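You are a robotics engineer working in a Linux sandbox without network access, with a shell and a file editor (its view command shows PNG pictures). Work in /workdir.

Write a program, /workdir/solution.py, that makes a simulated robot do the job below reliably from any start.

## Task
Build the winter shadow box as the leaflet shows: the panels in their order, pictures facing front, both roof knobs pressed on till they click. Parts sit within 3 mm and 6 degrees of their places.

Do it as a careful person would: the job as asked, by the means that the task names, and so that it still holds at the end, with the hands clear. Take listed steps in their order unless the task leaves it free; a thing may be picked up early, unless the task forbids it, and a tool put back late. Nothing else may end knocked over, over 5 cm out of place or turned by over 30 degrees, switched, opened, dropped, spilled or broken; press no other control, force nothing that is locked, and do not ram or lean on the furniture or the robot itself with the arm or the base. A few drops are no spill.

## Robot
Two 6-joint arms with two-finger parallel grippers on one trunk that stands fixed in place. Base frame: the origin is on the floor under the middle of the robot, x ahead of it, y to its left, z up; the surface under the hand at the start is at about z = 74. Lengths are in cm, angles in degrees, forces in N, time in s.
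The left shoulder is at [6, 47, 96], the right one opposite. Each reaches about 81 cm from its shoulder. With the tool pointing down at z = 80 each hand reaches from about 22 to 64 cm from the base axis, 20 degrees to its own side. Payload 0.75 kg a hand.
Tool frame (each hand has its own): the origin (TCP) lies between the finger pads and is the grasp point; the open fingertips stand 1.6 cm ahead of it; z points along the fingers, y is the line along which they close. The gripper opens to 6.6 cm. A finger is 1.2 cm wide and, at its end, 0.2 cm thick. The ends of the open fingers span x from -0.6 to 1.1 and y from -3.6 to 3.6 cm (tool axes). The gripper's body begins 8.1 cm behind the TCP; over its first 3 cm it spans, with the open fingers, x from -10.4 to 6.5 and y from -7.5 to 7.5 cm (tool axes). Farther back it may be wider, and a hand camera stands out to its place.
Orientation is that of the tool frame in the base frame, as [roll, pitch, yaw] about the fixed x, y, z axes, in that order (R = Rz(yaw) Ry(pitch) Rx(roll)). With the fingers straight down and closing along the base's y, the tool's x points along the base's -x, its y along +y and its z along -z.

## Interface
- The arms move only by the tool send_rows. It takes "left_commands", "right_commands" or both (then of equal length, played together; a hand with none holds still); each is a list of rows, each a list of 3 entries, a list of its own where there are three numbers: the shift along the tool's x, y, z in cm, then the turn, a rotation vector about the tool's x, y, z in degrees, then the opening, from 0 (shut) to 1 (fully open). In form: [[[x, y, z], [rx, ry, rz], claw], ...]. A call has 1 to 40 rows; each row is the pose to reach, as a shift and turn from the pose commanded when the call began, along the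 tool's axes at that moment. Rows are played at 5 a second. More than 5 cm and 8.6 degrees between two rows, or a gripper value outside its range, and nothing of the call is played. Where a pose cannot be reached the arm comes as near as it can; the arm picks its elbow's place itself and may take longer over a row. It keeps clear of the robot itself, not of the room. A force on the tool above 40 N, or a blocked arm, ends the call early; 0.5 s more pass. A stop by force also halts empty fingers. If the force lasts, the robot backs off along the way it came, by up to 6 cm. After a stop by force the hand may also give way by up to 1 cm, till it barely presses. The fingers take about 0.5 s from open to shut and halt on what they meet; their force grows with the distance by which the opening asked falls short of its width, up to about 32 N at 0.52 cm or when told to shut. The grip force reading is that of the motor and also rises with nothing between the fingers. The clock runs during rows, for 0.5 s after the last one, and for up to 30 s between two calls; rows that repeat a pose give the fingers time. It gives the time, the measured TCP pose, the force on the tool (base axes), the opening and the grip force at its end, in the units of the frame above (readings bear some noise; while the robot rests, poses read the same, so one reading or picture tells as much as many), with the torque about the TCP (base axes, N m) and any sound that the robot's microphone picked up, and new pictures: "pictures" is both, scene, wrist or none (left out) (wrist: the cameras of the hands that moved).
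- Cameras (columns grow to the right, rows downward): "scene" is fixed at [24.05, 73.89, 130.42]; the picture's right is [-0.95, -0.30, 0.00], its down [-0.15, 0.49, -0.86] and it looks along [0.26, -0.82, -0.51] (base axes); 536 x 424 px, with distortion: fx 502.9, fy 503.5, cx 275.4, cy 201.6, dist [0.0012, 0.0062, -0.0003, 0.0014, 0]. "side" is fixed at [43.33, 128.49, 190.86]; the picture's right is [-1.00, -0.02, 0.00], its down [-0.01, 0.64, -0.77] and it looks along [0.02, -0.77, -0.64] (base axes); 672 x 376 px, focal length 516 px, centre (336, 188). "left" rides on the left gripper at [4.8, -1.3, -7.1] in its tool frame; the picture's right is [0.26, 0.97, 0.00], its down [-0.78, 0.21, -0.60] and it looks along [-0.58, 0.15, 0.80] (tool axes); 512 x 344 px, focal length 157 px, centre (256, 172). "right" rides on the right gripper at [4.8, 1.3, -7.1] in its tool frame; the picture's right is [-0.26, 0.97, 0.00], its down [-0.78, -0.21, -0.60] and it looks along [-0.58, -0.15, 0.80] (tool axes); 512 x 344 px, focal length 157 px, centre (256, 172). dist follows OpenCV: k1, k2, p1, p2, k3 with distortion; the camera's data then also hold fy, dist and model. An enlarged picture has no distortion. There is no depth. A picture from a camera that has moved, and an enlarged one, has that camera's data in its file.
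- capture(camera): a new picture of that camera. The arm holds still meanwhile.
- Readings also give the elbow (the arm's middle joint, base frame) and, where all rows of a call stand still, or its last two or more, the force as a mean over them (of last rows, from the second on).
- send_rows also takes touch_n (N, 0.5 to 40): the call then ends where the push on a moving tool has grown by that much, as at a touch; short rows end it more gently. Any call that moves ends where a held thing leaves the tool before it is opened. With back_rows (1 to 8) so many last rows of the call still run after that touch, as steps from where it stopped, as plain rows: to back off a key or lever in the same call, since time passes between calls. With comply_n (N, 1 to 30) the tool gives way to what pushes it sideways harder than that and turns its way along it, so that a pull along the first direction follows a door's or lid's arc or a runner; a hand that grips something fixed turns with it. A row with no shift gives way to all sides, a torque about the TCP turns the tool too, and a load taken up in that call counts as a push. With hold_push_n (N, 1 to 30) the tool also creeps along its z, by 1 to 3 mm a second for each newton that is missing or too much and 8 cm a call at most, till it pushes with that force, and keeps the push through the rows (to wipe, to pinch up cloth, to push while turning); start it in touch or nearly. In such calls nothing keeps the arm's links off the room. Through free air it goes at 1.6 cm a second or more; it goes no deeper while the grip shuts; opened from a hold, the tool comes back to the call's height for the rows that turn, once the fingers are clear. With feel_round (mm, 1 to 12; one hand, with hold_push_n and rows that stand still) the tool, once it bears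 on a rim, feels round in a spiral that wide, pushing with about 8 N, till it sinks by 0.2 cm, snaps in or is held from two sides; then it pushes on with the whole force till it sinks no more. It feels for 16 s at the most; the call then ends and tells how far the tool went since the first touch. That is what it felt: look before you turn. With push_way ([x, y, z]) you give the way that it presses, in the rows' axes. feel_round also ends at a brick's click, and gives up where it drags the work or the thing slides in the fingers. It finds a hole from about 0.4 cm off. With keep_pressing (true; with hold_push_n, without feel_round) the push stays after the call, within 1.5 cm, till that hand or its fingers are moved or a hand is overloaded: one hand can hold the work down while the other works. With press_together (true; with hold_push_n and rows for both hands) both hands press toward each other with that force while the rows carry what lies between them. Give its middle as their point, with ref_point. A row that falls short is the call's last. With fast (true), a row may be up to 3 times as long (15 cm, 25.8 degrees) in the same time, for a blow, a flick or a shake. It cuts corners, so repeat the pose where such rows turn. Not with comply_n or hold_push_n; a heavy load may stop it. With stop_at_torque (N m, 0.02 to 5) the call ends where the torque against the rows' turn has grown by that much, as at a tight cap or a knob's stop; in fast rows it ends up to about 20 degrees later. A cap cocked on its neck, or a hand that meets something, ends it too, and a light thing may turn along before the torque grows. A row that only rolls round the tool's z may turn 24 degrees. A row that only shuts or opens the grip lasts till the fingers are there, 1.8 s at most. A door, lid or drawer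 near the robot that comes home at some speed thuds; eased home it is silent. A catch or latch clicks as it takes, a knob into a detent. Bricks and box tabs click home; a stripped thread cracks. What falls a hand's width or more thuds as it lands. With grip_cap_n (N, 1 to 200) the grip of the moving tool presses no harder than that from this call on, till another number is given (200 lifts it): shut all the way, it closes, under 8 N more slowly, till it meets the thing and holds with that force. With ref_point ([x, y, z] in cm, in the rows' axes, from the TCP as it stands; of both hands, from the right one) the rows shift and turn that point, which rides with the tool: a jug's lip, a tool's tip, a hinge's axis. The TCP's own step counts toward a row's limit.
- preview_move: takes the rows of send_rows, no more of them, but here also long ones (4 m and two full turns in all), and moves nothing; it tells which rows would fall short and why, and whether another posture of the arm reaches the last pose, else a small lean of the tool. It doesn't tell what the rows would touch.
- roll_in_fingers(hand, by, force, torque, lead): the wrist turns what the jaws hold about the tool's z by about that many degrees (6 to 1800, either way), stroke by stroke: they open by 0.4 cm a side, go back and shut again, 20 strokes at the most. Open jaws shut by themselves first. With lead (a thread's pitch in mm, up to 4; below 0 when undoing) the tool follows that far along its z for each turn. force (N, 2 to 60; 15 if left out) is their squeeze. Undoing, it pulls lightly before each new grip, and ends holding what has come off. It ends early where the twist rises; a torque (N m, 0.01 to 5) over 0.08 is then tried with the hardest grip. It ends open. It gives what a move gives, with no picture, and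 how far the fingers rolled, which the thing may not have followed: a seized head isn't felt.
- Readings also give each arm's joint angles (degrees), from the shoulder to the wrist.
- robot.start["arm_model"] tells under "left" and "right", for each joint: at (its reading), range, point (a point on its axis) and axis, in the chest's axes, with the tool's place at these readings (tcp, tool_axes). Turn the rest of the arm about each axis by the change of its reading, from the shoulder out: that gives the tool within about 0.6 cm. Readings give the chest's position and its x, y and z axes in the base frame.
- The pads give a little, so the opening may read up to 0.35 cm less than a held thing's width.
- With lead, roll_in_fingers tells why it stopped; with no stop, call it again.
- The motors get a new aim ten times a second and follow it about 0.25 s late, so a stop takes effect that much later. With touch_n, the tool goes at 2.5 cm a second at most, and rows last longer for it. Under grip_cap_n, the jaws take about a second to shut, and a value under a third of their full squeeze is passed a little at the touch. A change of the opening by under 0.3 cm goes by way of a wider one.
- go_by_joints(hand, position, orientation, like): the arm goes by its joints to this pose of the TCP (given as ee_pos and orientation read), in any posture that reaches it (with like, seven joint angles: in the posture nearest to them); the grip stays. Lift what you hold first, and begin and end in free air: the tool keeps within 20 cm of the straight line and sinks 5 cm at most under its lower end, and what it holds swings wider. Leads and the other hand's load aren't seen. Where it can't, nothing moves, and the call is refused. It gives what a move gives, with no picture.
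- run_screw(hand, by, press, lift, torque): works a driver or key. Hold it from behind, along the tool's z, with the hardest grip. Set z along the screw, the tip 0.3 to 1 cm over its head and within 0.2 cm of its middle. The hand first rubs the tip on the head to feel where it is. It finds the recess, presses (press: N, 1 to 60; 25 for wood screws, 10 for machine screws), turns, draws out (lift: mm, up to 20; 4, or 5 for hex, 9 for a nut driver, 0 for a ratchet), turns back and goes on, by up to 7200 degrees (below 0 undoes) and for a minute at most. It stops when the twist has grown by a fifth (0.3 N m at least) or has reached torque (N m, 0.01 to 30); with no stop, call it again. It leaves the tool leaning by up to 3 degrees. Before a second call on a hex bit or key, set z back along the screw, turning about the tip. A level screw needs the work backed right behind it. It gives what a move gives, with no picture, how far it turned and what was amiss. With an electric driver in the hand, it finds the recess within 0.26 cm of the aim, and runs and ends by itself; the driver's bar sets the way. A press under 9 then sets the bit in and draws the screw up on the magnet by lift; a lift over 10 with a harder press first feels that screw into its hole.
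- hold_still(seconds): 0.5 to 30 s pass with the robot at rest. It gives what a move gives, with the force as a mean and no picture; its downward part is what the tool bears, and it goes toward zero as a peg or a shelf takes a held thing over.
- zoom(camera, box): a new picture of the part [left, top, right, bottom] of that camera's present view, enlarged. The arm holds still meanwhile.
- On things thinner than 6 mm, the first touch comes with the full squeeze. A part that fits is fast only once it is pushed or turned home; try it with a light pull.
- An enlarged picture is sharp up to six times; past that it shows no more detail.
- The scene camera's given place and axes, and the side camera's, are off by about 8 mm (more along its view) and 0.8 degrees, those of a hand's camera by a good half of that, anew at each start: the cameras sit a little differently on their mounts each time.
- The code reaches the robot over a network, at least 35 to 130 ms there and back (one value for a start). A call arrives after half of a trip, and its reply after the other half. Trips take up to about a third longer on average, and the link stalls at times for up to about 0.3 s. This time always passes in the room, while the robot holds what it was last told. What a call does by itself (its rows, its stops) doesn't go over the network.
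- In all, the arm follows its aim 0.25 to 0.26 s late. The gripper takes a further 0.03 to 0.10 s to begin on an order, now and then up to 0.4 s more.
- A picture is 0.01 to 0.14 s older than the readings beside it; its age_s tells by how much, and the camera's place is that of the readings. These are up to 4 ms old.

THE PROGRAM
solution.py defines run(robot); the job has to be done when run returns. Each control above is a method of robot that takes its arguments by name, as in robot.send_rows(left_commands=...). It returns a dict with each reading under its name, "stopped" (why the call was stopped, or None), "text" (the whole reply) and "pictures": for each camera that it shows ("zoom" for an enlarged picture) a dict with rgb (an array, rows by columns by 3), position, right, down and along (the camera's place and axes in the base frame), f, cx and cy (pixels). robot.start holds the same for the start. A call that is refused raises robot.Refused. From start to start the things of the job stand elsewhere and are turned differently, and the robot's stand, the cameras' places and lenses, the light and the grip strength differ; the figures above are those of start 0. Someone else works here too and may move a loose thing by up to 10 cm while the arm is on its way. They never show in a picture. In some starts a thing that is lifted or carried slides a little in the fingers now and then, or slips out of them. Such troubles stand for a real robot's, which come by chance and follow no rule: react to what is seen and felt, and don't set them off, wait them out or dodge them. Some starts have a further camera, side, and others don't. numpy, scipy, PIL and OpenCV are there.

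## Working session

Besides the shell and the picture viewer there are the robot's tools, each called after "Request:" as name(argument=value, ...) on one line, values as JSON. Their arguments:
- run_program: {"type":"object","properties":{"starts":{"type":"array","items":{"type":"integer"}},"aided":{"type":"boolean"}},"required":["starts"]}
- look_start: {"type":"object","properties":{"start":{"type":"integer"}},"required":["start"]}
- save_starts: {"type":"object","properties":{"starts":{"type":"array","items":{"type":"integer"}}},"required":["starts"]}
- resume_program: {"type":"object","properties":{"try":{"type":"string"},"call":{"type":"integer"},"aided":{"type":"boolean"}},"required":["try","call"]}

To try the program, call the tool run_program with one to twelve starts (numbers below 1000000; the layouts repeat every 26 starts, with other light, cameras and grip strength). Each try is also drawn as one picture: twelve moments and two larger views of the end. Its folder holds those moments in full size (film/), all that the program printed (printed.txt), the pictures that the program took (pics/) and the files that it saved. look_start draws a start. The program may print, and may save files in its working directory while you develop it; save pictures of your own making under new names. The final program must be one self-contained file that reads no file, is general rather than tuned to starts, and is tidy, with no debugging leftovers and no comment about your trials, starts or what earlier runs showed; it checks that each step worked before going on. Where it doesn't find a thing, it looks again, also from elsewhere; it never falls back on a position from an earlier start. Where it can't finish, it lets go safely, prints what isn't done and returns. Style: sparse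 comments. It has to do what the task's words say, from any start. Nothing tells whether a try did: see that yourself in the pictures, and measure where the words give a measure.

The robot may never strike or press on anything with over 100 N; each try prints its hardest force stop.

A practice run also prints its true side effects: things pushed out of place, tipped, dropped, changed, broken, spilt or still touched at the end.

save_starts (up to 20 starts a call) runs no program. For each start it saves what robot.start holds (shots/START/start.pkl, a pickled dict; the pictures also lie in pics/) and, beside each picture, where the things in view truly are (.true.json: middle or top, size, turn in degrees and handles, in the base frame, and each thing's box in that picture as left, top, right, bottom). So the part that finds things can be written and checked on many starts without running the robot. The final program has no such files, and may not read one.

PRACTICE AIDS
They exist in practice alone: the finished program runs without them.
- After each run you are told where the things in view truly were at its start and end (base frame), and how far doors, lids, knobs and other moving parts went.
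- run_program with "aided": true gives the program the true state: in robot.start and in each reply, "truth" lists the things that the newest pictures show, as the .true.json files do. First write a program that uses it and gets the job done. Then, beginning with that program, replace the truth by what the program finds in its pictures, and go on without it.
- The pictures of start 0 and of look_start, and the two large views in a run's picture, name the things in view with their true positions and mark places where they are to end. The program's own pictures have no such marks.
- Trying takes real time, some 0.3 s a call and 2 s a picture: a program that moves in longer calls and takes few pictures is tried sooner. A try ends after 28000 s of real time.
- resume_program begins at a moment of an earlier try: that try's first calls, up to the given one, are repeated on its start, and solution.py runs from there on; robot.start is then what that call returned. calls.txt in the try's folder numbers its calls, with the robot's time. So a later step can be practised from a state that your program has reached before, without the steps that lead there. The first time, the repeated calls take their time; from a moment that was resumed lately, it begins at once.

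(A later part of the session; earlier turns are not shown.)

```bash
cd /workdir && cat src/c_see.py
```

```text
# ---------------------------------------------------------------- pictures

def hidden(pts, solids):
    """Which points lie behind one of the solids; both are given in the camera's frame."""
    if not len(solids) or not len(pts):
        return np.zeros(len(pts), bool)
    flat = solids.reshape(-1, 4).astype(np.float32)
    rate = (flat[:, :3] @ pts.T.astype(np.float32)).reshape(-1, 6, len(pts))
    rate[rate == 0] = 1e-9
    t = -flat[:, 3].reshape(-1, 6, 1) / rate
    enter = np.where(rate < 0, t, -np.inf).max(1)
    leave = np.where(rate > 0, t, np.inf).min(1)
    return ((enter < leave) & (enter < 0.998) & (leave > 0)).any(0)


def planes_in(T, solids, grow=0.0):
    n = solids[..., :3] @ T[:3, :3].T
    return np.concatenate([n, (solids[..., 3] - n @ T[:3, 3] - grow)[..., None]], -1)


def outline(shape, T, view, spacing, margin):
    """Points on the edges that face the camera; T is the shape's pose in the camera's frame."""
    e = shape.edges
    to_eye = inv(T)[:3, 3] - (e[:, 0:3] + e[:, 3:6]) / 2
    d1, d2 = (to_eye * e[:, 6:9]).sum(1), (to_eye * e[:, 9:12]).sum(1)
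    rim = (d1 > 0) != (d2 > 0)
    keep = np.flatnonzero(np.where(e[:, 16] == OUTLINE, rim, (d1 > 0) | (d2 > 0)))
    a, b = apply(T, e[keep, 0:3]), apply(T, e[keep, 3:6])
    pieces = np.ceil(np.linalg.norm(b - a, axis=1) / 1.5).astype(int)
    i = np.repeat(np.arange(len(a)), pieces)
    d = (b - a)[i] / pieces[i, None]
    a = a[i] + d * (np.arange(len(i)) - (np.cumsum(pieces) - pieces)[i])[:, None]
    ok = (a[:, 2] > 2) & (a[:, 2] + d[:, 2] > 2)
    a, d, k = a[ok], d[ok], keep[i][ok]
    ua, ub = view.project(a), view.project(a + d)
    ok = view.inside((ua + ub) / 2, margin + 60)
    a, d, k, run = a[ok], d[ok], k[ok], (ub - ua)[ok]
    length = np.linalg.norm(run, axis=1) + 1e-9
    ends = np.cumsum(length * np.where(e[k, 16] == LINE, 0.3, 1))
    s = np.arange(spacing / 2, ends[-1] if len(ends) else 0, spacing)
    i = np.searchsorted(ends, s)
    pts = a[i] + d[i] * (1 - (ends[i] - s) / np.diff(ends, prepend=0)[i])[:, None]
    uv, k = view.project(pts), k[i]
    normal = run[i][:, ::-1] * (1, -1) / length[i, None]
    outward = view.project(pts + 0.01 * e[k, 12:15] @ T[:3, :3].T) - uv
    normal *= np.where((outward * normal).sum(1) < 0, -1, 1)[:, None]
    kind = np.where(rim[k] & (e[k, 16] == STEP), OUTLINE, e[k, 16]).astype(int)
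    found = {"pts": pts, "uv": uv, "normal": normal, "paint": e[k, 15].astype(int), "kind": kind, "edge": k}
    return chosen(found, view.inside(uv, margin))


def chosen(samples, ok):
    return {k: v[ok] for k, v in samples.items()}


class View:
    """One picture, with the camera node that took it."""

    def __init__(self, pic, camera):
        self.camera, self.rgb, self.f = camera, pic["rgb"], pic["f"]
        self.c = np.array([pic["cx"], pic["cy"]]) - 0.5
        if pic.get("dist") is not None:
            K = np.array([[self.f, 0, self.c[0]], [0, self.f, self.c[1]], [0, 0, 1]])
            lens = K.copy()
            lens[1, 1] = pic.get("fy", self.f)
            self.rgb = cv2.undistort(self.rgb, lens, np.array(pic["dist"], float), None, K)
        self.img = self.rgb.astype(np.float32)
        self.size = np.array(self.rgb.shape[1::-1])
        self.levels = {}

    def project(self, pts):
        return self.f * pts[..., :2] / pts[..., 2:] + self.c

    def rays(self, uv):
        uv = (np.asarray(uv, float) - self.c) / self.f
        return np.concatenate([uv, np.ones(uv.shape[:-1] + (1,))], -1)

    def inside(self, uv, margin=0):
        return ((uv > -margin) & (uv < self.size - 1 + margin)).all(-1)

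    def read(self, uv):
        uv = uv.astype(np.float32)
        return cv2.remap(self.img, uv[..., 0], uv[..., 1], cv2.INTER_LINEAR, borderMode=cv2.BORDER_REPLICATE)

    def peaks(self, S, reach):
        """Offsets and strengths of the picture's edges along each sample's normal, and the contrast to be had there."""
        s = np.arange(-reach - 4, reach + 5)
        line = S["uv"][:, None] + S["normal"][:, None] * s[None, :, None]
        along = (S["normal"][:, ::-1] * (1, -1))[:, None]
        C = sum(self.read(line + a * along) for a in (-1.5, 0, 1.5)) / 3
        D, grey = ndimage.gaussian_filter1d(C, 0.8, axis=1, order=1), C.mean(2)
        level = ndimage.uniform_filter1d(grey, 5, axis=1)
        ridge = np.maximum(3 * (ndimage.gaussian_filter1d(grey, 0.9, axis=1) - ndimage.gaussian_filter1d(grey, 2, axis=1)), 0)
        kind = S["kind"][:, None]
        g = np.select([kind == GAP, kind == LINE], [np.maximum(-D.mean(2), 0), ridge / 3], np.linalg.norm(D, axis=2) / 1.73)
        a, b, c = g[:, 3:-5], g[:, 4:-4], g[:, 5:-3]
        top = (b >= a) & (b > c)
        offset = s[4:-4] + np.where(top, (a - c) / (2 * (a - 2 * b + c) - 1e-9), 0)
        q = (b / (level[:, 4:-4] + 15)) ** 2
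        strength = top * q / (q + np.where(kind == GAP, 0.04, 0.018) ** 2)
        paint = S["paint"][:, None]
        inner, outer = likeness(C[:, 2:-6], paint), likeness(C[:, 6:-2], paint)
        darker = np.clip(8 * (grey[:, 6:-2] - grey[:, 2:-6]) / (level[:, 4:-4] + 15), -1, 1)
        alike = outer * np.where(PALE[paint], 1 - np.maximum(-darker, 0), 1)
        contrast = np.where((kind == OUTLINE) & (paint != WOOD), 1 - 0.6 * alike, 1)
        return offset, strength * inner * contrast, contrast[:, reach]

    def maps(self, level):
        """Edge strength by direction, and likeness to each paint, in a picture shrunk by 2**level."""
        if level not in self.levels:
            k = 2 ** level
            small = cv2.resize(self.img, None, fx=1 / k, fy=1 / k, interpolation=cv2.INTER_AREA)
            soft = cv2.GaussianBlur(small, (0, 0), 0.6)
            gx, gy = (cv2.Sobel(soft, cv2.CV_32F, *d, ksize=3) / 8 for d in ((1, 0), (0, 1)))
            light = cv2.blur(soft.mean(2), (3, 3)) + 15
            xx, xy, yy = ((a * b).mean(2) / light ** 2 for a, b in ((gx, gx), (gx, gy), (gy, gy)))
            power, angle = (xx + yy) / (xx + yy + 0.045 ** 2), 0.5 * np.arctan2(2 * xy, xx - yy)
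            edges = []
            for a in np.arange(8) * math.pi / 8:
                e = cv2.GaussianBlur(power * np.cos(angle - a) ** 8, (0, 0), 0.9)
                edges.append(e - 0.8 * cv2.GaussianBlur(e, (0, 0), 5))
            paints = [cv2.GaussianBlur(cv2.dilate(likeness(small, p).astype(np.float32), np.ones((3, 3))), (0, 0), 0.7)
                      for p in range(len(PAINTS))]
            self.levels[level] = [np.pad(np.array(m, np.float32), ((0, 0), (1, 1), (1, 1))) for m in (edges, paints)]
        return self.levels[level]

    def rough_score(self, uv, normal, paint, level):
        """How well sample places (guesses x samples x 2) lie on edges of their paint."""
        edges, paints = self.maps(level)
        h, w = edges.shape[1:]
        at = (uv + 0.5) / 2 ** level + 1
        cell = np.clip(at[..., 1], 0, h - 1).astype(np.int32) * w + np.clip(at[..., 0], 0, w - 1).astype(np.int32)
        way = np.round(np.arctan2(normal[..., 1], normal[..., 0]) * 8 / math.pi).astype(np.int32) % 8
        return edges.ravel()[way * (h * w) + cell] * paints.ravel()[paint * (h * w) + cell]


# ---------------------------------------------------------------- where things are

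def adjoint(T):
    R, t = T[:3, :3], T[:3, 3]
    return np.block([[R, np.cross(t, R.T).T], [np.zeros((3, 3)), R]])


def spread(cm, deg):
    return np.r_[np.broadcast_to(cm, 3), np.radians(np.broadcast_to(deg, 3))]


class Node:
    """A pose relative to a parent; its uncertainty is a block of the belief's covariance."""

    def __init__(self, name, cols, shape=None):
        self.name, self.cols, self.shape = name, cols, shape
        self.T, self.parent, self.known = np.eye(4), None, False
        self.basis = np.eye(6)

    def local(self, delta=None):
        return self.T if delta is None else self.T @ step(self.basis @ delta[self.cols])

    def world(self, delta=None):
        return self.parent.world(delta) @ self.local(delta) if self.parent else self.local(delta)

    def chain(self):
        return [self] + (self.parent.chain() if self.parent else [])

    def commit(self, delta):
        self.T = self.local(delta)


class Belief:
    """Poses of hands, cameras and things with one joint covariance, kept up from pictures."""

    def __init__(self):
        self.nodes, self.P = [], np.zeros((0, 0))
        self.rng = np.random.default_rng(0)

    def room_for(self, n):
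        self.P = np.pad(self.P, (0, n))
        return np.arange(len(self.P) - n, len(self.P))

    def add(self, name, shape=None):
        self.nodes.append(Node(name, self.room_for(6), shape))
        return self.nodes[-1]

    def put(self, node, T, sigma, parent=None):
        """Set a node anew; T is relative to the parent."""
        node.T, node.parent, node.known = T, parent, True
        self.P[node.cols], self.P[:, node.cols] = 0, 0
        self.loosen(node, sigma)

    def loosen(self, node, sigma, about=None):
        """Add doubt to a node's pose, in its own axes or in those of a pose relative to it."""
        G = np.diag(sigma) if about is None else adjoint(about) * sigma
        self.P[np.ix_(node.cols, node.cols)] += G @ G.T

    def motion(self, node, other, delta=None, frame=None):
        """How the state moves node relative to other, as a twist in the given frame (other's own)."""
        if frame is None:
            frame = other.world(delta)
        B, back = np.zeros((6, len(self.P))), inv(frame)
        for sign, end in ((1, node), (-1, other)):
            for n in end.chain() if end else []:
                B[:, n.cols] += sign * adjoint(back @ n.world(delta)) @ n.basis
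        return B

    def doubt(self, node, other):
        """Standard deviations of node's pose relative to other, in node's axes."""
        B = self.motion(node, other, frame=node.world())
        return np.sqrt(np.diag(B @ self.P @ B.T))

    def hand_to(self, node, parent):
        """Let node ride with another parent from now on."""
        W = node.world()
        F = np.eye(len(self.P))
        F[node.cols] = self.motion(node, parent, frame=W)
        self.P = F @ self.P @ F.T
        node.T, node.parent = inv(parent.world()) @ W if parent else W, parent

    def commit(self, delta):
        for n in self.nodes:
            n.commit(delta)

    def tell(self, H, miss, sigma):
        """A linear measurement: H @ delta = miss, within sigma."""
        K = self.P @ H.T @ np.linalg.inv(H @ self.P @ H.T + np.diag(np.square(sigma)))
        self.P = self.P - K @ H @ self.P
        self.commit(K @ miss)

    def blocks(self, view, delta=None, margin=0):
        """The solids of each thing that may show in a picture, in the camera's frame."""
        back, blocks = inv(view.camera.world(delta)), {}
        for n in (n for n in self.nodes if n.shape and n.known):
            T = back @ n.world(delta)
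            c = apply(T, n.shape.corners)
            uv = view.project(np.concatenate([c[..., :2], np.maximum(c[..., 2:], 0.01)], -1))
            seen = (c[..., 2].max(1) > 1) & (uv.max(1) > -margin - 5).all(1) & (uv.min(1) < view.size + margin + 5).all(1)
            planes = planes_in(T, n.shape.solids[seen])
            blocks[n] = planes[planes[..., 3].max(1, initial=0) > (1.2 if n is view.camera.parent else 0)]
        return blocks

    def samples(self, view, things, delta, spacing=5, margin=-5, lines=True):
        back, blocks, parts = inv(view.camera.world(delta)), self.blocks(view, delta, margin), []
        for i, n in enumerate(things):
            S = outline(n.shape, back @ n.world(delta), view, spacing, margin)
            if not lines:
                S = chosen(S, S["kind"] != LINE)
            solids = [p - (0, 0, 0, -0.04 if m is n else m.shape.blur) for m, p in blocks.items() if m is not n or not n.shape.convex]
            S["thing"] = np.full(len(S["uv"]), i)
            parts.append(chosen(S, ~hidden(S["pts"], np.concatenate(solids))))
        return {k: np.concatenate([p[k] for p in parts]) for k in parts[0]}

    def flow(self, view, things, delta, S, root):
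        """Each sample's motion in the picture (samples x 2 x state), for the whitened state."""
        P = S["pts"]
        J = np.zeros((len(P), 2, root.shape[1]))
        g = np.concatenate([np.broadcast_to(np.eye(2), (len(P), 2, 2)), -P[:, :2, None] / P[:, 2:, None]], 2) * (view.f / P[:, 2:, None])
        g = np.concatenate([g, np.cross(P[:, None], g)], 2)
        for i, n in enumerate(things):
            J[S["thing"] == i] = g[S["thing"] == i] @ (self.motion(n, view.camera, delta) @ root)
        return J

    def guesses(self, view, things, root):
        """A few states under which the things lie roughly on the picture's edges."""
        zero = np.zeros(root.shape[1])
        S = self.samples(view, things, None, 3, 30, lines=False)
        if len(S["uv"]) < 10:
            return [zero]
        S = chosen(S, np.unique(np.linspace(0, len(S["uv"]) - 1, 350).astype(int)))
        J = self.flow(view, things, None, S, root).reshape(-1, len(zero))
        _, size, axes = np.linalg.svd(J / math.sqrt(len(S["uv"])), full_matrices=False)
        if size[0] < 1.5:
            return [zero]
        k = min(9, max(1, (size > 0.5).sum()))
        size, axes = size[:k], axes[:k]
        J, uv = (J @ axes.T).T.astype(np.float32), S["uv"].astype(np.float32)
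        top = int(np.clip(math.ceil(math.log2(size[0] / 9)), 0, 3))
        z = self.rng.normal(size=(4000 if size[0] > 5 else 1000, k)) * 1.25
        z[0] = 0
        for level in [top] + list(range(top, -1, -1)) + [0]:
            z = z.astype(np.float32)
            score = view.rough_score(uv + (z @ J).reshape(len(z), -1, 2), S["normal"], S["paint"], level)
            score = score.mean(1) - 0.0008 * (z * z).sum(1)
            order, best = np.argsort(-score)[:400], []
            while len(order) and len(best) < 16:
                best.append(z[order[0]])
                order = order[np.linalg.norm((z[order] - best[-1]) * size, axis=1) > 2 * 2 ** level + 1]
            best = np.array(best)
            jitter = self.rng.normal(size=(len(best), 120, k)) * np.minimum(1.3 * 2 ** level / size, 0.8)
            jitter *= np.linspace(0, 1.3, 120)[:, None]
            z = (best[:, None] + jitter).reshape(-1, k)
        return [zero] + list(best[:5] @ axes)

    def refine(self, view, things, root, z, rounds):
        for sigma, lines in rounds:
            S = self.samples(view, things, root @ z, lines=lines)
            if len(S["uv"]) < 8:
                return None
            J = np.einsum("na,nak->nk", S["normal"], self.flow(view, things, root @ z, S, root))
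            offset, strength, contrast = view.peaks(S, int(2 * sigma + 2.5))
            noise = 0.5 ** 2 + (0.02 * view.f / S["pts"][:, 2]) ** 2
            start, rows = z, np.arange(len(J))
            for _ in range(3):
                miss = offset - (J @ (z - start))[:, None]
                fit = strength * np.exp(-0.5 * (miss / sigma) ** 2)
                pick = fit.argmax(1)
                fit, miss = fit[rows, pick], miss[rows, pick]
                total = np.bincount(S["thing"], fit, len(things))
                w = fit / noise * np.minimum(0.4, 80 / (total + 1))[S["thing"]]
                H = np.eye(len(z)) + J.T @ (J * w[:, None])
                z = z + np.linalg.solve(H, J.T @ (w * miss) - z)
        solid = S["kind"] != LINE
        count, found, best = (np.bincount(S["thing"], w * solid, len(things)) for w in (1.0, fit, 0.25 + 0.75 * contrast))
        return {"z": z, "H": H, "root": root, "count": count, "share": found / np.maximum(best, 1), "S": S, "fit": fit,
                "merit": (fit - 0.3)[solid].sum() + (fit - 0.15)[~solid].sum() - z @ z}

    def fit(self, view, things):
        """The state that best lays the things' edges on those of a picture."""
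        value, vector = np.linalg.eigh(self.P)
        root = vector[:, value > 1e-11] * np.sqrt(value[value > 1e-11])
        moving = np.concatenate([self.motion(n, view.camera) @ root for n in things])
        _, size, axes = np.linalg.svd(moving, full_matrices=False)
        root = root @ axes[size > 1e-7].T
        rounds = ((3.5, False), (2, False), (1.5, True), (1.2, True))
        fits = [f for f in (self.refine(view, things, root, z, rounds) for z in self.guesses(view, things, root)) if f]
        best = max(fits, key=lambda f: f["merit"], default=None)
        return best and self.refine(view, things, root, best["z"], ((1.5, True), (1.2, True)))

    def match(self, view, things, need=0.4):
        """Take in what a picture shows of the things; tells which were seen and which are not where believed."""
        missed = []
        while things:
            self.last = best = self.fit(view, things)
            if not best:
                break
            shown = best["count"] >= 10
            wrong = shown & (best["share"] < need)
            if wrong.any():
                worst = np.where(wrong, best["share"], 1).argmin()
                missed.append(things[worst])
                things = things[:worst] + things[worst + 1:]
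                continue
            root = best["root"]
            self.P = self.P - root @ (np.eye(root.shape[1]) - np.linalg.inv(best["H"])) @ root.T
            self.commit(root @ best["z"])
            return {n: share for n, share, ok in zip(things, best["share"], shown) if ok}, missed
        return {}, missed
```

```bash
cd /workdir && cat src/d_arm.py src/e_bench.py
```

```text
# ---------------------------------------------------------------- the arms

UPPER, FORE, HAND = 30.58, 30.0, 19.97
LIMITS = np.radians([[-170, -150, 14, -120, 8, -172], [170, -9.2, 158, 120, 124, 172]])
FLANGE = np.array([-Z, Y, X]).T


def turned(i, a):
    c, s = math.cos(a), math.sin(a)
    return np.array(([[1, 0, 0], [0, c, -s], [0, s, c]], [[c, 0, s], [0, 1, 0], [-s, 0, c]], [[c, -s, 0], [s, c, 0], [0, 0, 1]])[i])


def links(shoulder, q):
    """The tool's pose, and a point on each joint's axis and that axis."""
    R, p, points, axes = np.eye(3), shoulder, [], []
    for i, a, length in zip((2, 1, 1, 0, 1, 0), q, (0, UPPER, FORE, 0, HAND, 0)):
        points.append(p)
        axes.append(R[:, i])
        R = R @ turned(i, a)
        p = p + length * R[:, 0]
    return pose(p, R @ FLANGE), np.array(points), np.array(axes)


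def joints_for(shoulder, T, near):
    """The joint angles for a tool pose, nearest to the given ones; None if out of reach."""
    w = T[:3, 3] - HAND * T[:3, 2] - shoulder
    d = np.linalg.norm(w)
    if not 10 < d < UPPER + FORE:
        return None
    bend = math.acos((d * d - UPPER ** 2 - FORE ** 2) / (2 * UPPER * FORE))
    lift = math.asin(w[2] / d) + math.asin(FORE * math.sin(bend) / d)
    az = math.atan2(w[1], w[0])
    M = (turned(2, az) @ turned(1, bend - lift)).T @ T[:3, :3] @ FLANGE.T
    pitch, options = math.acos(np.clip(M[0, 0], -1, 1)), []
    for s in (1, -1):
        q = np.array([az, -lift, bend, math.atan2(s * M[1, 0], -s * M[2, 0]), s * pitch, math.atan2(s * M[0, 1], s * M[0, 2])])
        options.append(near + (q - near + math.pi) % (2 * math.pi) - math.pi)
    return min(options, key=lambda q: np.abs(q - near).sum())


def jacobian(shoulder, q):
    """The tool's twist, in its own axes, for a turn of each joint."""
    T, points, axes = links(shoulder, q)
    return np.vstack([(np.cross(axes, T[:3, 3] - points) @ T[:3, :3]).T, (axes @ T[:3, :3]).T])


def tool_reading(reply, name):
    return pose(reply[name + "_ee_pos"], Rotation.from_euler("xyz", reply[name + "_orientation"], degrees=True).as_matrix())


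def camera_pose(pic):
    u, _, v = np.linalg.svd(np.c_[pic["right"], pic["down"], pic["along"]])
    return pose(pic["position"], u @ v)


class Trouble(Exception):
    """A step did not work."""


class Arm(Node):
    """An arm. As a node it is the true tool pose: the joints' readings with unknown offsets, and some slack."""

    SLACK = spread(0.12, 0.2)

    def __init__(self, robot, name, belief):
        super().__init__(name, belief.room_for(12))
        belief.nodes.append(self)
        start, self.side = robot.start, SIDE[name]
        self.robot, self.belief, self.known, self.held, self.both = robot, belief, True, None, [self]
        self.shoulder = start["chest position"] + np.array(start["arm_model"][name]["point"][1])
        self.offset, self.slack, self.q = np.zeros(6), np.zeros(6), None
        self.mount, self.mount_readings = np.eye(4), 0
        belief.loosen(self, np.r_[np.radians([1, 1.3, 1.3, 1.8, 1.5, 1.5]), self.SLACK])
        self.read(start)
        self.aim, self.grip = tool_reading(start, name), 1.0
        # A joint rests behind its command: by lag[0] when driven down, by lag[1] when driven up.
        self.lag, self.way = np.radians([[-0.2, -1.7, -0.6, -0.3, -0.5, -0.3], [0.2, -0.1, 0.1, 0.3, 0.1, 0.3]]), np.zeros(6)
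        self.lead, self.goal, self.heard = np.zeros(6), self.q, ""
        self.lens = start["pictures"][name]
        self.camera = belief.add(name + " camera")
        belief.put(self.camera, self.mount, spread((0.3, 0.3, 0.8), 0.45), self)

    def refresh(self):
        self.T = links(self.shoulder, self.q + self.offset)[0] @ step(self.slack)
        self.basis = np.hstack([jacobian(self.shoulder, self.q + self.offset), np.eye(6)])

    def commit(self, delta):
        T = self.local(delta)
        self.offset = self.offset + delta[self.cols[:6]]
        self.slack = twist(inv(links(self.shoulder, self.q + self.offset)[0]) @ T)
        self.refresh()

    def read(self, reply):
        a, s = reply[self.name + "_joint angles"], self.side
        self.reply, self.gap = reply, reply[self.name + "_finger_gap"]
        self.force = np.array(reply.get(self.name + "_mean force", reply[self.name + "_force"]))
        self.shape = gripper_shape(round(max(self.gap, 0), 2), s)
        T = tool_reading(reply, self.name)
        self.follow(T, np.radians([-s * a[0], a[1] - 78.7, a[3] - 11.3, -s * a[4], a[5], -s * a[6]]))
        if self.name in (reply.get("pictures") or {}):
            self.mount_readings += 1
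            self.mount = between(self.mount, inv(T) @ camera_pose(reply["pictures"][self.name]), 1 / self.mount_readings)

    def follow(self, T, q):
        """Take in a reading of the tool's pose, with joint angles near it."""
        miss, weight = twist(inv(links(self.shoulder, q)[0]) @ T), 1 / spread(0.005, 0.03)
        J = jacobian(self.shoulder, q) * weight[:, None]
        q = q + np.linalg.solve(J.T @ J + np.eye(6) / math.radians(0.1) ** 2, J.T @ (miss * weight))
        moved = 0 if self.q is None else np.abs(q - self.q).sum()
        if moved > 0.002:
            keep, cols = math.exp(-moved), self.cols[6:]
            self.slack = self.slack * keep
            self.belief.P[cols] *= keep
            self.belief.P[:, cols] *= keep
            self.belief.P[cols, cols] += (1 - keep ** 2) * self.SLACK ** 2 + spread(0.008, 0.03) ** 2
        self.q = q
        self.refresh()

    def pose_at(self, q):
        return links(self.shoulder, q + self.offset)[0] @ step(self.slack)

    def joints(self, T, near=None, spare=0.0):
        """The readings at which the tool truly has this pose, or None; spare keeps that many degrees off the limits."""
        near = np.array([-0.7 * self.side, -1, 1, 0, 1, 0]) if near is None else near
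        q = joints_for(self.shoulder, T @ inv(step(self.slack)), near + self.offset)
        if q is None:
            return None
        q, spare = q - self.offset, math.radians(spare)
        return q if (q > LIMITS[0] + spare).all() and (q < LIMITS[1] - spare).all() else None

    def play(self, path, hold=1, learn=True, ease=99, onward=False, **options):
        """Drive the joints through a list of readings, making up for their lag; tells why it stopped early."""
        aims, q = [self.aim], self.goal if onward else self.q
        for goal in path:
            self.way = np.clip(self.way + (goal - q) / 0.0012, -1, 1)
            self.goal = q = goal
            lead, before = self.lag.mean(0) + self.way * np.diff(self.lag, axis=0)[0] / 2, self.lead
            aim, last, self.lead = links(self.shoulder, q + lead)[0], aims[-1], lead
            n = int(max(*np.divide(apart(last, aim), (4.6, 8)), np.degrees(np.abs(lead - before)).max() / ease)) + 1
            aims += [between(last, aim, (i + 1) / n) for i in range(n)]
        aims = aims[1:] + aims[-1:] * hold
        while aims:
            part, aims = aims[:40], aims[40:]
            rows = [twist(inv(self.aim) @ T) for T in part]
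            rows = [[v[:3].tolist(), np.degrees(v[3:]).tolist(), float(self.grip)] for v in rows]
            reply = self.robot.send_rows(**{self.name + "_commands": rows}, **options)
            for arm in self.both:
                arm.read(reply)
            self.heard += " %s" % reply.get("heard", "")
            if reply["stopped"]:
                self.aim, self.goal = tool_reading(reply, self.name), self.q
                return reply["stopped"]
            self.aim = part[-1]
        if learn and len(path):
            surprise = np.clip(self.q - q, -0.03, 0.03) * (0.8, 0.9, 0.8, 0.5, 0.5, 0.4)
            self.lag -= surprise * np.clip(0.8 + 0.2 * np.outer((-1, 1), self.way), 0, 1)
            self.lag[1] = np.maximum(self.lag[1], self.lag[0] + 0.002)
        return None

    def line(self, goals, pace, q):
        """Readings along straight lines from q through tool poses."""
        path, T = [], self.pose_at(q)
        for goal in goals:
            n = int(max(np.divide(apart(T, goal), (pace, 2.5 * pace)))) + 1
            for i in range(n):
                q = self.joints(between(T, goal, (i + 1) / n), q)
                if q is None:
                    raise Trouble("the %s arm cannot reach" % self.name)
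                path.append(q)
            T = goal
        return path

    def glide(self, *goals, pace=1.5, **options):
        return self.play(self.line(goals, pace, self.q), **options)

    def sneak(self, T):
        """Come to a pose from just above it, each joint slowly and from one side, so that friction leaves it as expected."""
        high, q = (self.line([P], 99, self.q)[-1] for P in (shifted(T, Z), T))
        d = np.where(q > high, 1, -1) * np.maximum(np.abs(q - high), math.radians(0.35))
        self.glide(self.pose_at(q - d), pace=1, hold=0, learn=False)
        return self.play([q - d * s for s in np.linspace(1, 0, 7)[1:]], ease=0.3)

    def go_on(self, *goals, pace=0.25):
        """Go on from the last goal without correcting for where the arm has got to, as into a touch."""
        return self.play(self.line(goals, pace, self.goal), learn=False, onward=True)

    def descend(self, cm, pace=0.25):
        return self.go_on(shifted(self.pose_at(self.goal), -cm * Z), pace=pace)

    def relax(self):
        """Stop pushing."""
        self.play([self.q], learn=False)

    def swing(self, corners, pace=3.0):
        """Move by the joints through a list of readings, starting and ending gently."""
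        qs = np.array([self.q] + list(corners))
        qs = np.concatenate([np.linspace(a, b, 12) for a, b in zip(qs, qs[1:])])
        Ts = [self.pose_at(q) for q in qs]
        steps = [max(np.divide(apart(A, B), (pace, 2.2 * pace))) + 1e-6 for A, B in zip(Ts, Ts[1:])]
        along = np.cumsum([0] + steps)
        n = int(along[-1]) + 3
        speed = np.minimum(np.minimum(np.arange(n) + 1, n - np.arange(n)), 3)
        at = np.cumsum(speed) / speed.sum() * along[-1]
        return self.play(list(np.array([np.interp(at, along, j) for j in qs.T]).T))

    def feel(self):
        if self.held and self.gap < 0.06:
            raise Trouble("the %s has slipped from the fingers" % self.held.name)

    def fingers(self, gap, **options):
        self.grip = min(1.0, gap / 6.6)
        return self.play([], hold=3, **options)


# ---------------------------------------------------------------- the bench

DOWN = np.diag([-1.0, 1, -1])
TIPS = np.array([0.42, 0, 1.6])


def facing(z, x):
    """Tool axes that point along z, with the camera side towards x."""
    z = unit(z)
    y = unit(np.cross(z, x))
    return np.c_[np.cross(y, z), y, z]


def tips_at(p, R):
    return pose(np.asarray(p, float) - R @ TIPS, R)


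def corners_of(thing):
    return apply(thing.world(), thing.shape.corners.reshape(-1, 3))


class Bench:
    """The robot, what it knows of the things before it, and its ways to look and to get about."""

    def __init__(self, robot):
        self.robot, self.belief = robot, Belief()
        self.table = self.belief.add("table")
        self.belief.put(self.table, pose((0, 0, 74)), spread((0, 0, 0.3), 0))
        self.left, self.right = self.arms = [Arm(robot, name, self.belief) for name in SIDE]
        self.left.both = self.right.both = self.arms
        add = self.belief.add
        self.board, self.frame, self.roof = add("board", board_shape()), add("frame", frame_shape()), add("roof", roof_shape())
        self.panels = [add(name + " panel", panel_shape(name)) for name in PANELS]
        self.lights = [add("tea light", light_shape()) for _ in RINGS]
        self.knobs = [add("knob", knob_shape()) for _ in PEGS]
        self.things = [self.board, self.frame, self.roof] + self.panels + self.lights + self.knobs
        self.sought, self.missed = list(self.things), []

    def other(self, arm):
        return self.left if arm is self.right else self.right

    def on_mat(self, pts):
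        """How far points lie inside the mat's edge."""
        if not self.board.known:
            return np.ones(len(pts))
        return ((38.5, 15) - np.abs(apply(inv(self.board.world()), pts)[:, :2])).min(1)

    def ground(self, pts):
        return self.table.T[2, 3] + MAT_TOP * (self.on_mat(pts) > -0.3)

    def lay(self, thing, x, y, yaw, cm, deg):
        """Believe a thing to lie on the table, the mat or the mat's edge, within cm and deg."""
        T, size = pose((x, y, 0), rot(Z, yaw)), np.ptp(thing.shape.skin[:, 0])
        inside, middle = self.on_mat(apply(T, thing.shape.skin)).max(), self.on_mat(T[None, :3, 3])[0]
        askew = inside > -cm and middle < cm + 0.3
        T[2, 3] = MAT_TOP * (0.6 if askew else middle > 0)
        tilt = min(5, 25 / size) if askew else 0.05
        self.belief.put(thing, T, spread((cm, cm, 0.25 if askew else 0.02), (tilt, tilt, deg)), self.table)

    # ------------------------------------------------------------ room to move

    def obstacles(self, arm=None, without=()):
        """Points on all that an arm must keep clear of."""
        skip = set(without) | {arm}
        pts = [apply(n.world(), n.shape.skin) for n in self.things if n.known and not skip & set(n.chain())]
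        if arm and self.other(arm) not in skip:
            other = self.other(arm)
            joints = links(other.shoulder, other.q)[1]
            ball = 4.5 * np.vstack([np.eye(3), -np.eye(3)])
            pts += [apply(other.T, other.shape.skin[::3]), (np.linspace(joints[2], joints[3], 12)[:, None] + ball).reshape(-1, 3)]
        return np.concatenate(pts + [np.zeros((1, 3))])

    def room(self, shape, T, pts, floor=True):
        """The gap between a shape at a pose and the nearest of the points or the ground, up to 3 cm."""
        corners = apply(T, shape.corners.reshape(-1, 3))
        least = min(3.0, (corners[:, 2] - self.ground(corners)).min() + 0.2) if floor else 3.0
        near = apply(inv(T), pts[((pts > corners.min(0) - 3) & (pts < corners.max(0) + 3)).all(1)])
        return (shape.solids[..., :3] @ near.T + shape.solids[..., 3:]).max(1).min(initial=least)

    def route(self, arm, goal):
        """Readings by which an arm gets to a goal, clear of everything."""
        pts, hand = self.obstacles(arm), gripper_shape(round(max(arm.gap, 6.6 * arm.grip), 1), arm.side)

        def room(q):
            T = arm.pose_at(q)
            load = self.room(arm.held.shape, T @ arm.held.T, pts) if arm.held else 3
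            return min(self.room(hand, T, pts), load)

        ends = [(q, room(q)) for q in (arm.q, goal)]

        def clear(a, b):
            n = int(np.abs(b - a) @ (55, 55, 45, 25, 25, 14) / 1.5) + 2
            for s in self.belief.rng.permutation(np.linspace(0, 1, n)):
                q = a + s * (b - a)
                if room(q) < min([2.2] + [min(0.65 * r, r - 0.1) + 3 * np.abs(q - end).sum() for end, r in ends]):
                    return False
            return True

        if clear(arm.q, goal):
            return [goal]
        for attempt in range(150):
            vias = []
            for end in (arm.q, goal):
                lift = self.belief.rng.uniform(0, 0.3 + 0.004 * attempt)
                via = end + lift * np.array([0, -1, 0.4, 0, 0.4, 0]) + self.belief.rng.normal(size=6) * 0.003 * attempt
                vias.append(np.clip(via, *LIMITS))
            way = [arm.q] + vias + [goal]
            if all(clear(a, b) for a, b in zip(way, way[1:])):
                return way[1:]
        raise Trouble("no free way for the %s arm" % arm.name)

    def travel(self, arm, T):
        goal = arm.joints(T)
        if goal is None:
            raise Trouble("the %s arm cannot reach" % arm.name)
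        for pace in (3, 1.5):
            stopped = arm.swing(self.route(arm, goal), pace)
            arm.feel()
            if not stopped:
                return
        raise Trouble("the %s arm was stopped: %s" % (arm.name, stopped))

    def aside(self, arm):
        """Take an arm out of the other's way."""
        T = tips_at((27, 33 * arm.side, 101), facing((0.2, 0, -1), -X))
        if apart(arm.T, T)[0] > 6:
            self.travel(arm, T)

    # ------------------------------------------------------------ looking

    def view(self, arm, pts=None, margin=1.0):
        """A picture from a hand, enlarged to show the points, or else all that lies clear of the fingers."""
        lens, size = arm.lens, np.array(arm.lens["rgb"].shape[1::-1], float)
        lo, hi = size * (0.2266, 0), size * (0.7734, 0.5465)
        if pts is not None:
            P = apply(inv(arm.camera.world()), np.reshape(pts, (-1, 3)))
            depth = np.maximum(P[:, 2:], 2)
            uv, pad = lens["f"] * P[:, :2] / depth + (lens["cx"], lens["cy"]), lens["f"] * margin / depth
            lo, hi = np.clip((uv - pad).min(0), 0, size), np.clip((uv + pad).max(0), 0, size)
        half = size / 2 * np.clip(((hi - lo) / size).max(), 1 / 6, 0.9)
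        mid = np.clip((lo + hi) / 2, half, size - half)
        box = np.round(np.r_[mid - half, mid + half], 1).tolist()
        return self.taken(arm, self.robot.zoom(camera=arm.name, box=box)["pictures"]["zoom"])

    def taken(self, arm, pic):
        """The joints creep at rest, so each picture's own place counts as a reading."""
        arm.follow(camera_pose(pic) @ inv(arm.mount), arm.q)
        return View(pic, arm.camera)

    def study(self, view):
        """Fit the known things to a picture; tells those that were seen."""
        seen, self.missed = self.belief.match(view, [n for n in self.things if n not in self.sought])
        note("  look", view.camera.name, {n.name: round(float(s), 2) for n, s in seen.items()}, "MISSED %s" % [n.name for n in self.missed] if self.missed else "")
        return seen

    def look(self, arm, pts=None, margin=1.0):
        return self.study(self.view(arm, pts, margin))

    def viewpoint(self, at, eye, up=Z):
        """The tool pose that has its camera at eye and sees a point clear of the fingers."""
        return pose(eye, facing(np.subtract(at, eye), up) @ rot(Y, 5)) @ pose((-4.8, 0, 7.1))

    def calibrate(self, arm):
        """Learn from the fingertips where the camera truly sits on the hand."""
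        good = 0
        for attempt, gap in enumerate((6.6, 3.5, 5, 3.5, 6.6, 4)):
            if attempt % 2 == 0:
                self.travel(arm, tips_at((30 + attempt, 36 * arm.side, 92), facing((0.1 * attempt, 0.1 * arm.side, -1), arm.side * Y)))
            for _ in range(2):
                arm.fingers(gap, pictures="wrist")
            tips = arm.shape.edges[:, :6].reshape(-1, 3)
            seen, _ = self.belief.match(self.view(arm, apply(arm.T, tips), 0.8), [arm], 0.7)
            good += arm in seen
            note("  fingers", arm.name, seen.values(), arm.camera.T[:3, 3])
            if good == 2:
                return
        raise Trouble("the %s camera does not show its fingers" % arm.name)
```

```bash
cd /workdir && cat src/e_find.py src/rec.py nn.sh build.sh replay.py
```

```text
# ---------------------------------------------------------------- finding things

# Camera places, and the points of the table seen from there, for the left arm; the right arm's are mirrored.
OUTLOOKS = [((36, 22, 122), (50, 22)), ((36, 18, 121), (54, 0)), ((36, 22, 122), (36, 12)), ((36, 22, 122), (66, 22)),
            ((44, 42, 116), (58, 38)), ((44, 42, 116), (38, 38)), ((35, 6, 112), (62, 0)), ((35, 6, 112), (40, 0))]
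IN_SLOT = spread((0.12, 0.04, 0.02), (2.5, 0.1, 0.3))


class Finder(Bench):

    def __init__(self, robot):
        super().__init__(robot)
        self.votes, self.counts = np.zeros((len(SLOTS), len(PANELS))), np.zeros(len(SLOTS))

    def candidates(self, view, thing, yaws, level, part):
        """The places on the ground at which a thing, with that part of it in view, best fits a picture's edges."""
        back, pitch = inv(view.camera.world()), 0.3 * 2 ** level
        solids = np.concatenate([p for n, p in self.belief.blocks(view).items() if thing not in n.chain()])
        pixels = np.moveaxis(np.mgrid[2:view.size[0]:4, 2:view.size[1]:4], 0, -1)
        clear = np.pad(~hidden(200 * view.rays(pixels.reshape(-1, 2)), solids).reshape(pixels.shape[:2]), 1)
        spots = np.moveaxis(np.mgrid[20:80:pitch, -70:60:pitch, 0:1], 0, -1).reshape(-1, 3)
        spots[:, 2] = self.ground(spots) if thing is not self.board else self.table.T[2, 3] + MAT_TOP
        P = apply(back, spots)
        near = (P[:, 2] > 5) & view.inside(view.project(P), 200 if thing is self.board else 0)
        spots, found = spots[near], []
        cells = np.floor(spots[:, :2] / 15) @ (100, 1)
        for group in (spots[cells == c] for c in np.unique(cells)):
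            mid = group.mean(0)
            for yaw in yaws:
                T = back @ pose(mid, rot(Z, yaw))
                S = outline(thing.shape, T, view, 2 ** level + 1, 300)
                S = chosen(S, S["kind"] != LINE)
                S = chosen(S, np.unique(np.linspace(0, len(S["uv"]) - 1, 60 * (level + 1) if len(S["uv"]) else 0).astype(int)))
                if not thing.shape.convex:
                    S = chosen(S, ~hidden(S["pts"], planes_in(T, thing.shape.solids, -0.04)))
                uv = view.project(S["pts"] + ((group - mid) @ back[:3, :3].T)[:, None])
                shown = clear[tuple(np.moveaxis(np.clip(uv // 4 + 1, 0, np.subtract(clear.shape, 1)).astype(int), -1, 0))]
                score = (view.rough_score(uv, S["normal"], S["paint"], level) * shown).sum(1) / (shown.sum(1) + 0.2 * shown.shape[1] + 1)
                score[shown.sum(1) < part * shown.shape[1]] = 0
                found += [(score[i], *group[i, :2], yaw) for i in np.argsort(-score)[:25] if score[i] > 0.02]
        best = []
        for score, x, y, yaw in sorted(found, reverse=True):
            if len(best) < 5 and all(math.hypot(x - u, y - v) > 3 * pitch or abs(wrap(yaw - w)) > 20 for u, v, w in best):
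                best.append((x, y, yaw))
                note("    cand", thing.name, round(score, 3), np.array(best[-1]))
        return best

    def locate(self, view, thing):
        """Search a picture for a thing; tells whether it is there."""
        yaws, level, part, need, merit = {self.board: (range(-120, -59, 3), 3, 0.3, 0.55, 80), self.frame: (range(0, 360, 8), 2, 0.75, 0.65, 80),
                                          self.roof: (range(0, 180, 5), 1, 0.75, 0.68, 20)}.get(thing, ([0], 0, 0.8, 0.62, 2.5))

        def suppose(x, y, yaw):
            if thing is self.board:
                self.belief.put(thing, pose((x, y, MAT_TOP), rot(Z, yaw)), spread((2, 2, 0), (0, 0, 2.5)), self.table)
            else:
                self.lay(thing, x, y, yaw, 0.3 * 2 ** level + 0.2, 4 * (len(yaws) > 1))

        before, fits = thing.known and (*thing.world()[:2, 3], yaw_of(thing.world())), []
        for place in self.candidates(view, thing, yaws, level, part):
            suppose(*place)
            fit = self.belief.fit(view, [thing])
            if fit:
                note("    fit", thing.name, np.array(place), fit["count"], fit["share"], round(fit["merit"], 1))
            if fit and fit["merit"] > merit and fit["share"][0] > need:
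                fits.append((fit["merit"], place))
        if fits:
            suppose(*max(fits)[1])
            self.belief.match(view, [thing])
            self.sought.remove(thing)
            note("found", thing.name, truly(self, thing))
        elif before:
            suppose(*before)
        else:
            thing.known = False
        return bool(fits)

    def sort_panels(self, view):
        """Tell by their colours which panel stands in which slot."""
        rim = np.array([(x, 0, z) for x in np.linspace(-5.7, 5.7, 20) for z in np.linspace(2, 9.3, 13) if abs(x) > 5.5 or z > 9])
        for panel, slot in zip(self.panels, SLOTS):
            self.belief.put(panel, pose((*slot, 0)), IN_SLOT, self.board)
        back, blocks = inv(view.camera.world()), self.belief.blocks(view)
        for i, panel in enumerate(self.panels):
            pts = apply(back @ panel.world(), rim)
            pts = pts[(pts[:, 2] > 5) & view.inside(view.project(pts))]
            pts = pts[~hidden(pts, np.concatenate([p for n, p in blocks.items() if n is not panel]))]
            if len(pts):
                colours = view.read(view.project(pts)[None])[0]
                self.votes[i] += [likeness(colours, PAINTS.index(name)).sum() for name in PANELS]
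                self.counts[i] += len(pts)
        shares = self.votes / np.maximum(self.counts, 1)[:, None]
        slots, names = optimize.linear_sum_assignment(shares, maximize=True)
        note("slots", self.counts, names, shares[slots, names], np.sort(shares, 1)[:, -2])
        if self.counts.min() >= 25 and shares[slots, names].min() > 0.25:
            for i, j in zip(slots, names):
                self.belief.put(self.panels[j], pose((*SLOTS[i], 0)), IN_SLOT, self.board)
                self.sought.remove(self.panels[j])

    def scan(self, view):
        """Search a picture for all that is sought."""
        if self.board in self.sought and not self.locate(view, self.board):
            return
        self.study(view)
        self.sought += [n for n in self.missed if n in self.lights + self.knobs + [self.roof] and n.parent is self.table]
        if set(self.panels) <= set(self.sought):
            self.sort_panels(view)
        for thing in list(self.sought):
            if thing not in self.panels and (thing is not self.roof or self.frame not in self.sought):
                self.locate(view, thing)

    def find(self, *things):
        """Look from one place after another until the things are found."""
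        self.sought += [n for n in things if n not in self.sought]
        outlooks = [(arm, np.multiply(eye, (1, arm.side, 1)), np.array([x, y * arm.side, self.table.T[2, 3]]))
                    for eye, (x, y) in OUTLOOKS for arm in self.arms if not arm.held]
        if things[0].known:
            last = things[0].world()[:3, 3]
            outlooks.sort(key=lambda o: np.linalg.norm((o[2] - last) * (1, 0.4, 0)))
        for arm, eye, at in outlooks + outlooks[:6]:
            try:
                if abs(eye[1]) < 15 or arm.side * self.other(arm).T[1, 3] > -15:
                    self.aside(self.other(arm))
                arm.grip = 1.0
                self.travel(arm, self.viewpoint(at, eye, -X))
            except Trouble:
                continue
            self.scan(self.view(arm))
            if not set(things) & set(self.sought):
                return
        raise Trouble("the %s is not to be found" % next(n.name for n in things if n in self.sought))

    def survey(self):
        """Find everything, then look again from lower down to learn how the arms truly stand."""
        for arm in self.arms:
            self.calibrate(arm)
        try:
            self.find(*self.things)
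        except Trouble:
            if {self.board, self.frame, *self.panels} & set(self.sought):
                raise
        for arm in self.arms:
            self.aside(self.other(arm))
            y = self.board.T[1, 3]
            for at, eye, up in (((52, y + 14 * arm.side, 77), (34, 26 * arm.side, 108), -X), ((52, y + 8 * arm.side, 77), (40, 30 * arm.side, 106), Z)):
                self.travel(arm, self.viewpoint(at, eye, up))
                self.look(arm)

    def sight(self, arm, thing):
        """Look at a thing from close by; one that is not there is sought anew."""
        for doubt in (0.3, 1.2):
            if thing.parent is self.table:
                self.belief.loosen(thing, spread((doubt, doubt, 0), (0, 0, 4 * doubt)))
            elif thing.parent is self.board:
                self.belief.loosen(thing, IN_SLOT)
            if thing in self.look(arm, corners_of(thing), 2 + 2 * doubt):
                return
        if thing not in self.panels:
            self.sought.append(thing)
        raise Trouble("the %s is not where it was" % thing.name)

import pickle as _pk, time as _tm, traceback as _tb, os as _os
np.set_printoptions(precision=2, suppress=True, linewidth=200)
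_out = open('notes.txt', 'w'); _st = {'call': 0, 't': 0, 'n': 0}
def note(*a): print('[%d %.0fs]' % (_st['call'], _st['t']), *a, file=_out, flush=True)
_fit = Belief.fit
def _fit2(self, view, things):
    b = _fit(self, view, things)
    if getattr(self, 'quiet', 0): return b
    im = np.ascontiguousarray(view.rgb[..., ::-1])
    if b:
        for u, w, k in zip(b['S']['uv'], b['fit'], b['S']['kind']):
            if k != LINE: cv2.circle(im, tuple(np.round(u * 8).astype(int).tolist()), 7, (0, 255, 0) if w > .3 else (255, 0, 255), -1, cv2.LINE_AA, 3)
    cv2.putText(im, '%d %s' % (_st['call'], view.camera.name[:5]), (4, 14), 0, .5, (0, 0, 255), 2)
    cv2.imwrite('o%04d.jpg' % _st['call'], im); return b
Belief.fit = _fit2
class _Rec:
    def __init__(s, r):
        s._r = r; s.start = r.start; s.Refused = r.Refused; s.log = [('start', {}, s._pack(r.start))]
    def _pack(s, d):
        d = dict(d); d['pictures'] = {k: {**v, 'rgb': cv2.imencode('.png', v['rgb'])[1]} for k, v in d.get('pictures', {}).items()}
        return d
    def __getattr__(s, n):
        f = getattr(s._r, n)
        def g(**k):
            _st['call'] += 1
            try: d = f(**k)
            except s._r.Refused as e:
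                s.log.append((n, k, 'REFUSED ' + str(e))); note('REFUSED', e); raise
            _st['t'] = d.get('time', _st['t'])
            if d.get('truth'): _st['truth'] = d['truth']
            if d.get('stopped'): note('STOP', d['stopped'][:150])
            for key in d:
                if 'sound' in key or 'hear' in key: note('SOUND', key, d[key])
            s.log.append((n, k, s._pack(d))); return d
        return g
_run = run
def run(robot):
    r = _Rec(robot); t = _tm.process_time(); w = _tm.time()
    try: _run(r)
    except Exception: open('trace.txt','w').write(_tb.format_exc()); print(_tb.format_exc()[-700:])
    finally:
        _pk.dump(r.log, open('log.pkl', 'wb')); print('cpu %.0f wall %.0f' % (_tm.process_time() - t, _tm.time() - w))
def truly(b, node):
    T = _st.get('truth') or []
    key = {'tea light': 'light', 'frame': 'frame', 'roof': 'roof board'}.get(node.name, node.name)
    c = corners_of(node); mid = apply(node.world(), (0, 0, node.shape.corners[..., 2].max() / 2))
    t = min((t for t in T if key in t['name']), key=lambda t: np.linalg.norm(mid - t['centre']), default=None)
    return ('|', mid.round(1), round(yaw_of(node.world()))) + (('T', t['centre'], t['yaw'], t['tilt']) if t else ())
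def _enc(v, N):
    if isinstance(v, Node): return ('node', N.index(v))
    if isinstance(v, dict): return {_enc(k, N): _enc(x, N) for k, x in v.items()}
    return type(v)(_enc(x, N) for x in v) if isinstance(v, (list, set, tuple)) else v
def _dec(v, N):
    if isinstance(v, tuple) and len(v) == 2 and isinstance(v[0], str) and v[0] == 'node': return N[v[1]]
    if isinstance(v, dict): return {_dec(k, N): _dec(x, N) for k, x in v.items()}
    return type(v)(_dec(x, N) for x in v) if isinstance(v, (list, set, tuple)) else v
def checkpoint(b):
    N = b.belief.nodes
    def plain(n): return _enc({k: v for k, v in vars(n).items() if k not in ('robot', 'belief', 'shape', 'lens', 'reply')}, N)
    _pk.dump(([plain(n) for n in N], b.belief.P, plain(b)), open('ck%d.pkl' % _st['call'], 'wb')); note('CHECKPOINT')
def restore(b, S, call):
    N = b.belief.nodes; _st['call'] = call
    for n, d in zip(N + [b], S[0] + [S[2]]): vars(n).update(_dec(d, N))
    b.belief.P = S[1]
    for a in b.arms: a.read({**b.robot.start, 'pictures': {}})
# compact notes: sh nn.sh run [from call] [to call]
awk -v a=${2:-0} -v b=${3:-99999} '{c=substr($1,2)+0; if(c>=a&&c<=b) print}' runs/$1/notes.txt | sed -E "s/np.float64//g; s/ panel//g; s/ camera//; s/'//g; s/array//g; s/stopped in //; s/\(the readings.*//; s/ [0-9]+s\]/]/; s/[][(),]/ /g; s/: 0\./ ./g; s/([ -])0\.([0-9])/\1.\2/g; s/([0-9]\.[0-9][0-9])[0-9]+/\1/g; s/  */ /g" | cut -c1-${W:-200}
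cd /workdir; cat src/a_base.py src/b_shapes.py src/c_see.py src/d_arm.py src/e_bench.py src/e_find.py "$@" src/rec.py > solution.py; python3 -m py_compile solution.py
# replay(RUN, source, call): runs the source on the logged replies up to that call; gives the globals, the bench and the reply
import pickle,sys,os,numpy as np,cv2
class Halt(BaseException): pass
def unpack(d):
    d=dict(d); d['pictures']={k:{**v,'rgb':cv2.imdecode(v['rgb'],1)} for k,v in d.get('pictures',{}).items()}; return d
def replay(run,source,call,patch=None):
    L=pickle.load(open(f'/workdir/runs/{run}/log.pkl','rb')); src=open(source).read()
    os.makedirs('/tmp/rp'+run,exist_ok=True); os.chdir('/tmp/rp'+run); G={}; exec(src,G)
    if patch: patch(G)
    box={}; init=G['Bench'].__init__
    def i2(s,r): box['b']=s; init(s,r)
    G['Bench'].__init__=i2
    class R:
        class Refused(Exception): pass
        start=unpack(L[0][2]); i=0
        def __getattr__(s,n):
            def f(**k):
                s.i+=1
                if s.i>=len(L): raise Halt
                m,kk,d=L[s.i]
                if m!=n: print('DIVERGED',s.i,m,n); raise Halt
                if isinstance(d,str): raise s.Refused(d)
                d=unpack(d)
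                if s.i==call: box['d']=d; box['k']=kk; raise Halt
                return d
            return f
    try: G['_run'](G['_Rec'](R()))
    except Halt: pass
    os.chdir('/workdir')
    return G,box['b'],box.get('d'),box.get('k')
def overlay(G,view,best,name,scale=2):
    im=cv2.resize(np.ascontiguousarray(view.rgb[...,::-1]),None,fx=scale,fy=scale,interpolation=cv2.INTER_CUBIC)
    for u,w,k in zip(best['S']['uv'],best['fit'],best['S']['kind']):
        if k!=3: cv2.circle(im,tuple(np.round(((u+.5)*scale-.5)*8).astype(int).tolist()),10,(0,255,0) if w>.3 else (255,0,255),-1,cv2.LINE_AA,3)
    cv2.imwrite(name,im)
```

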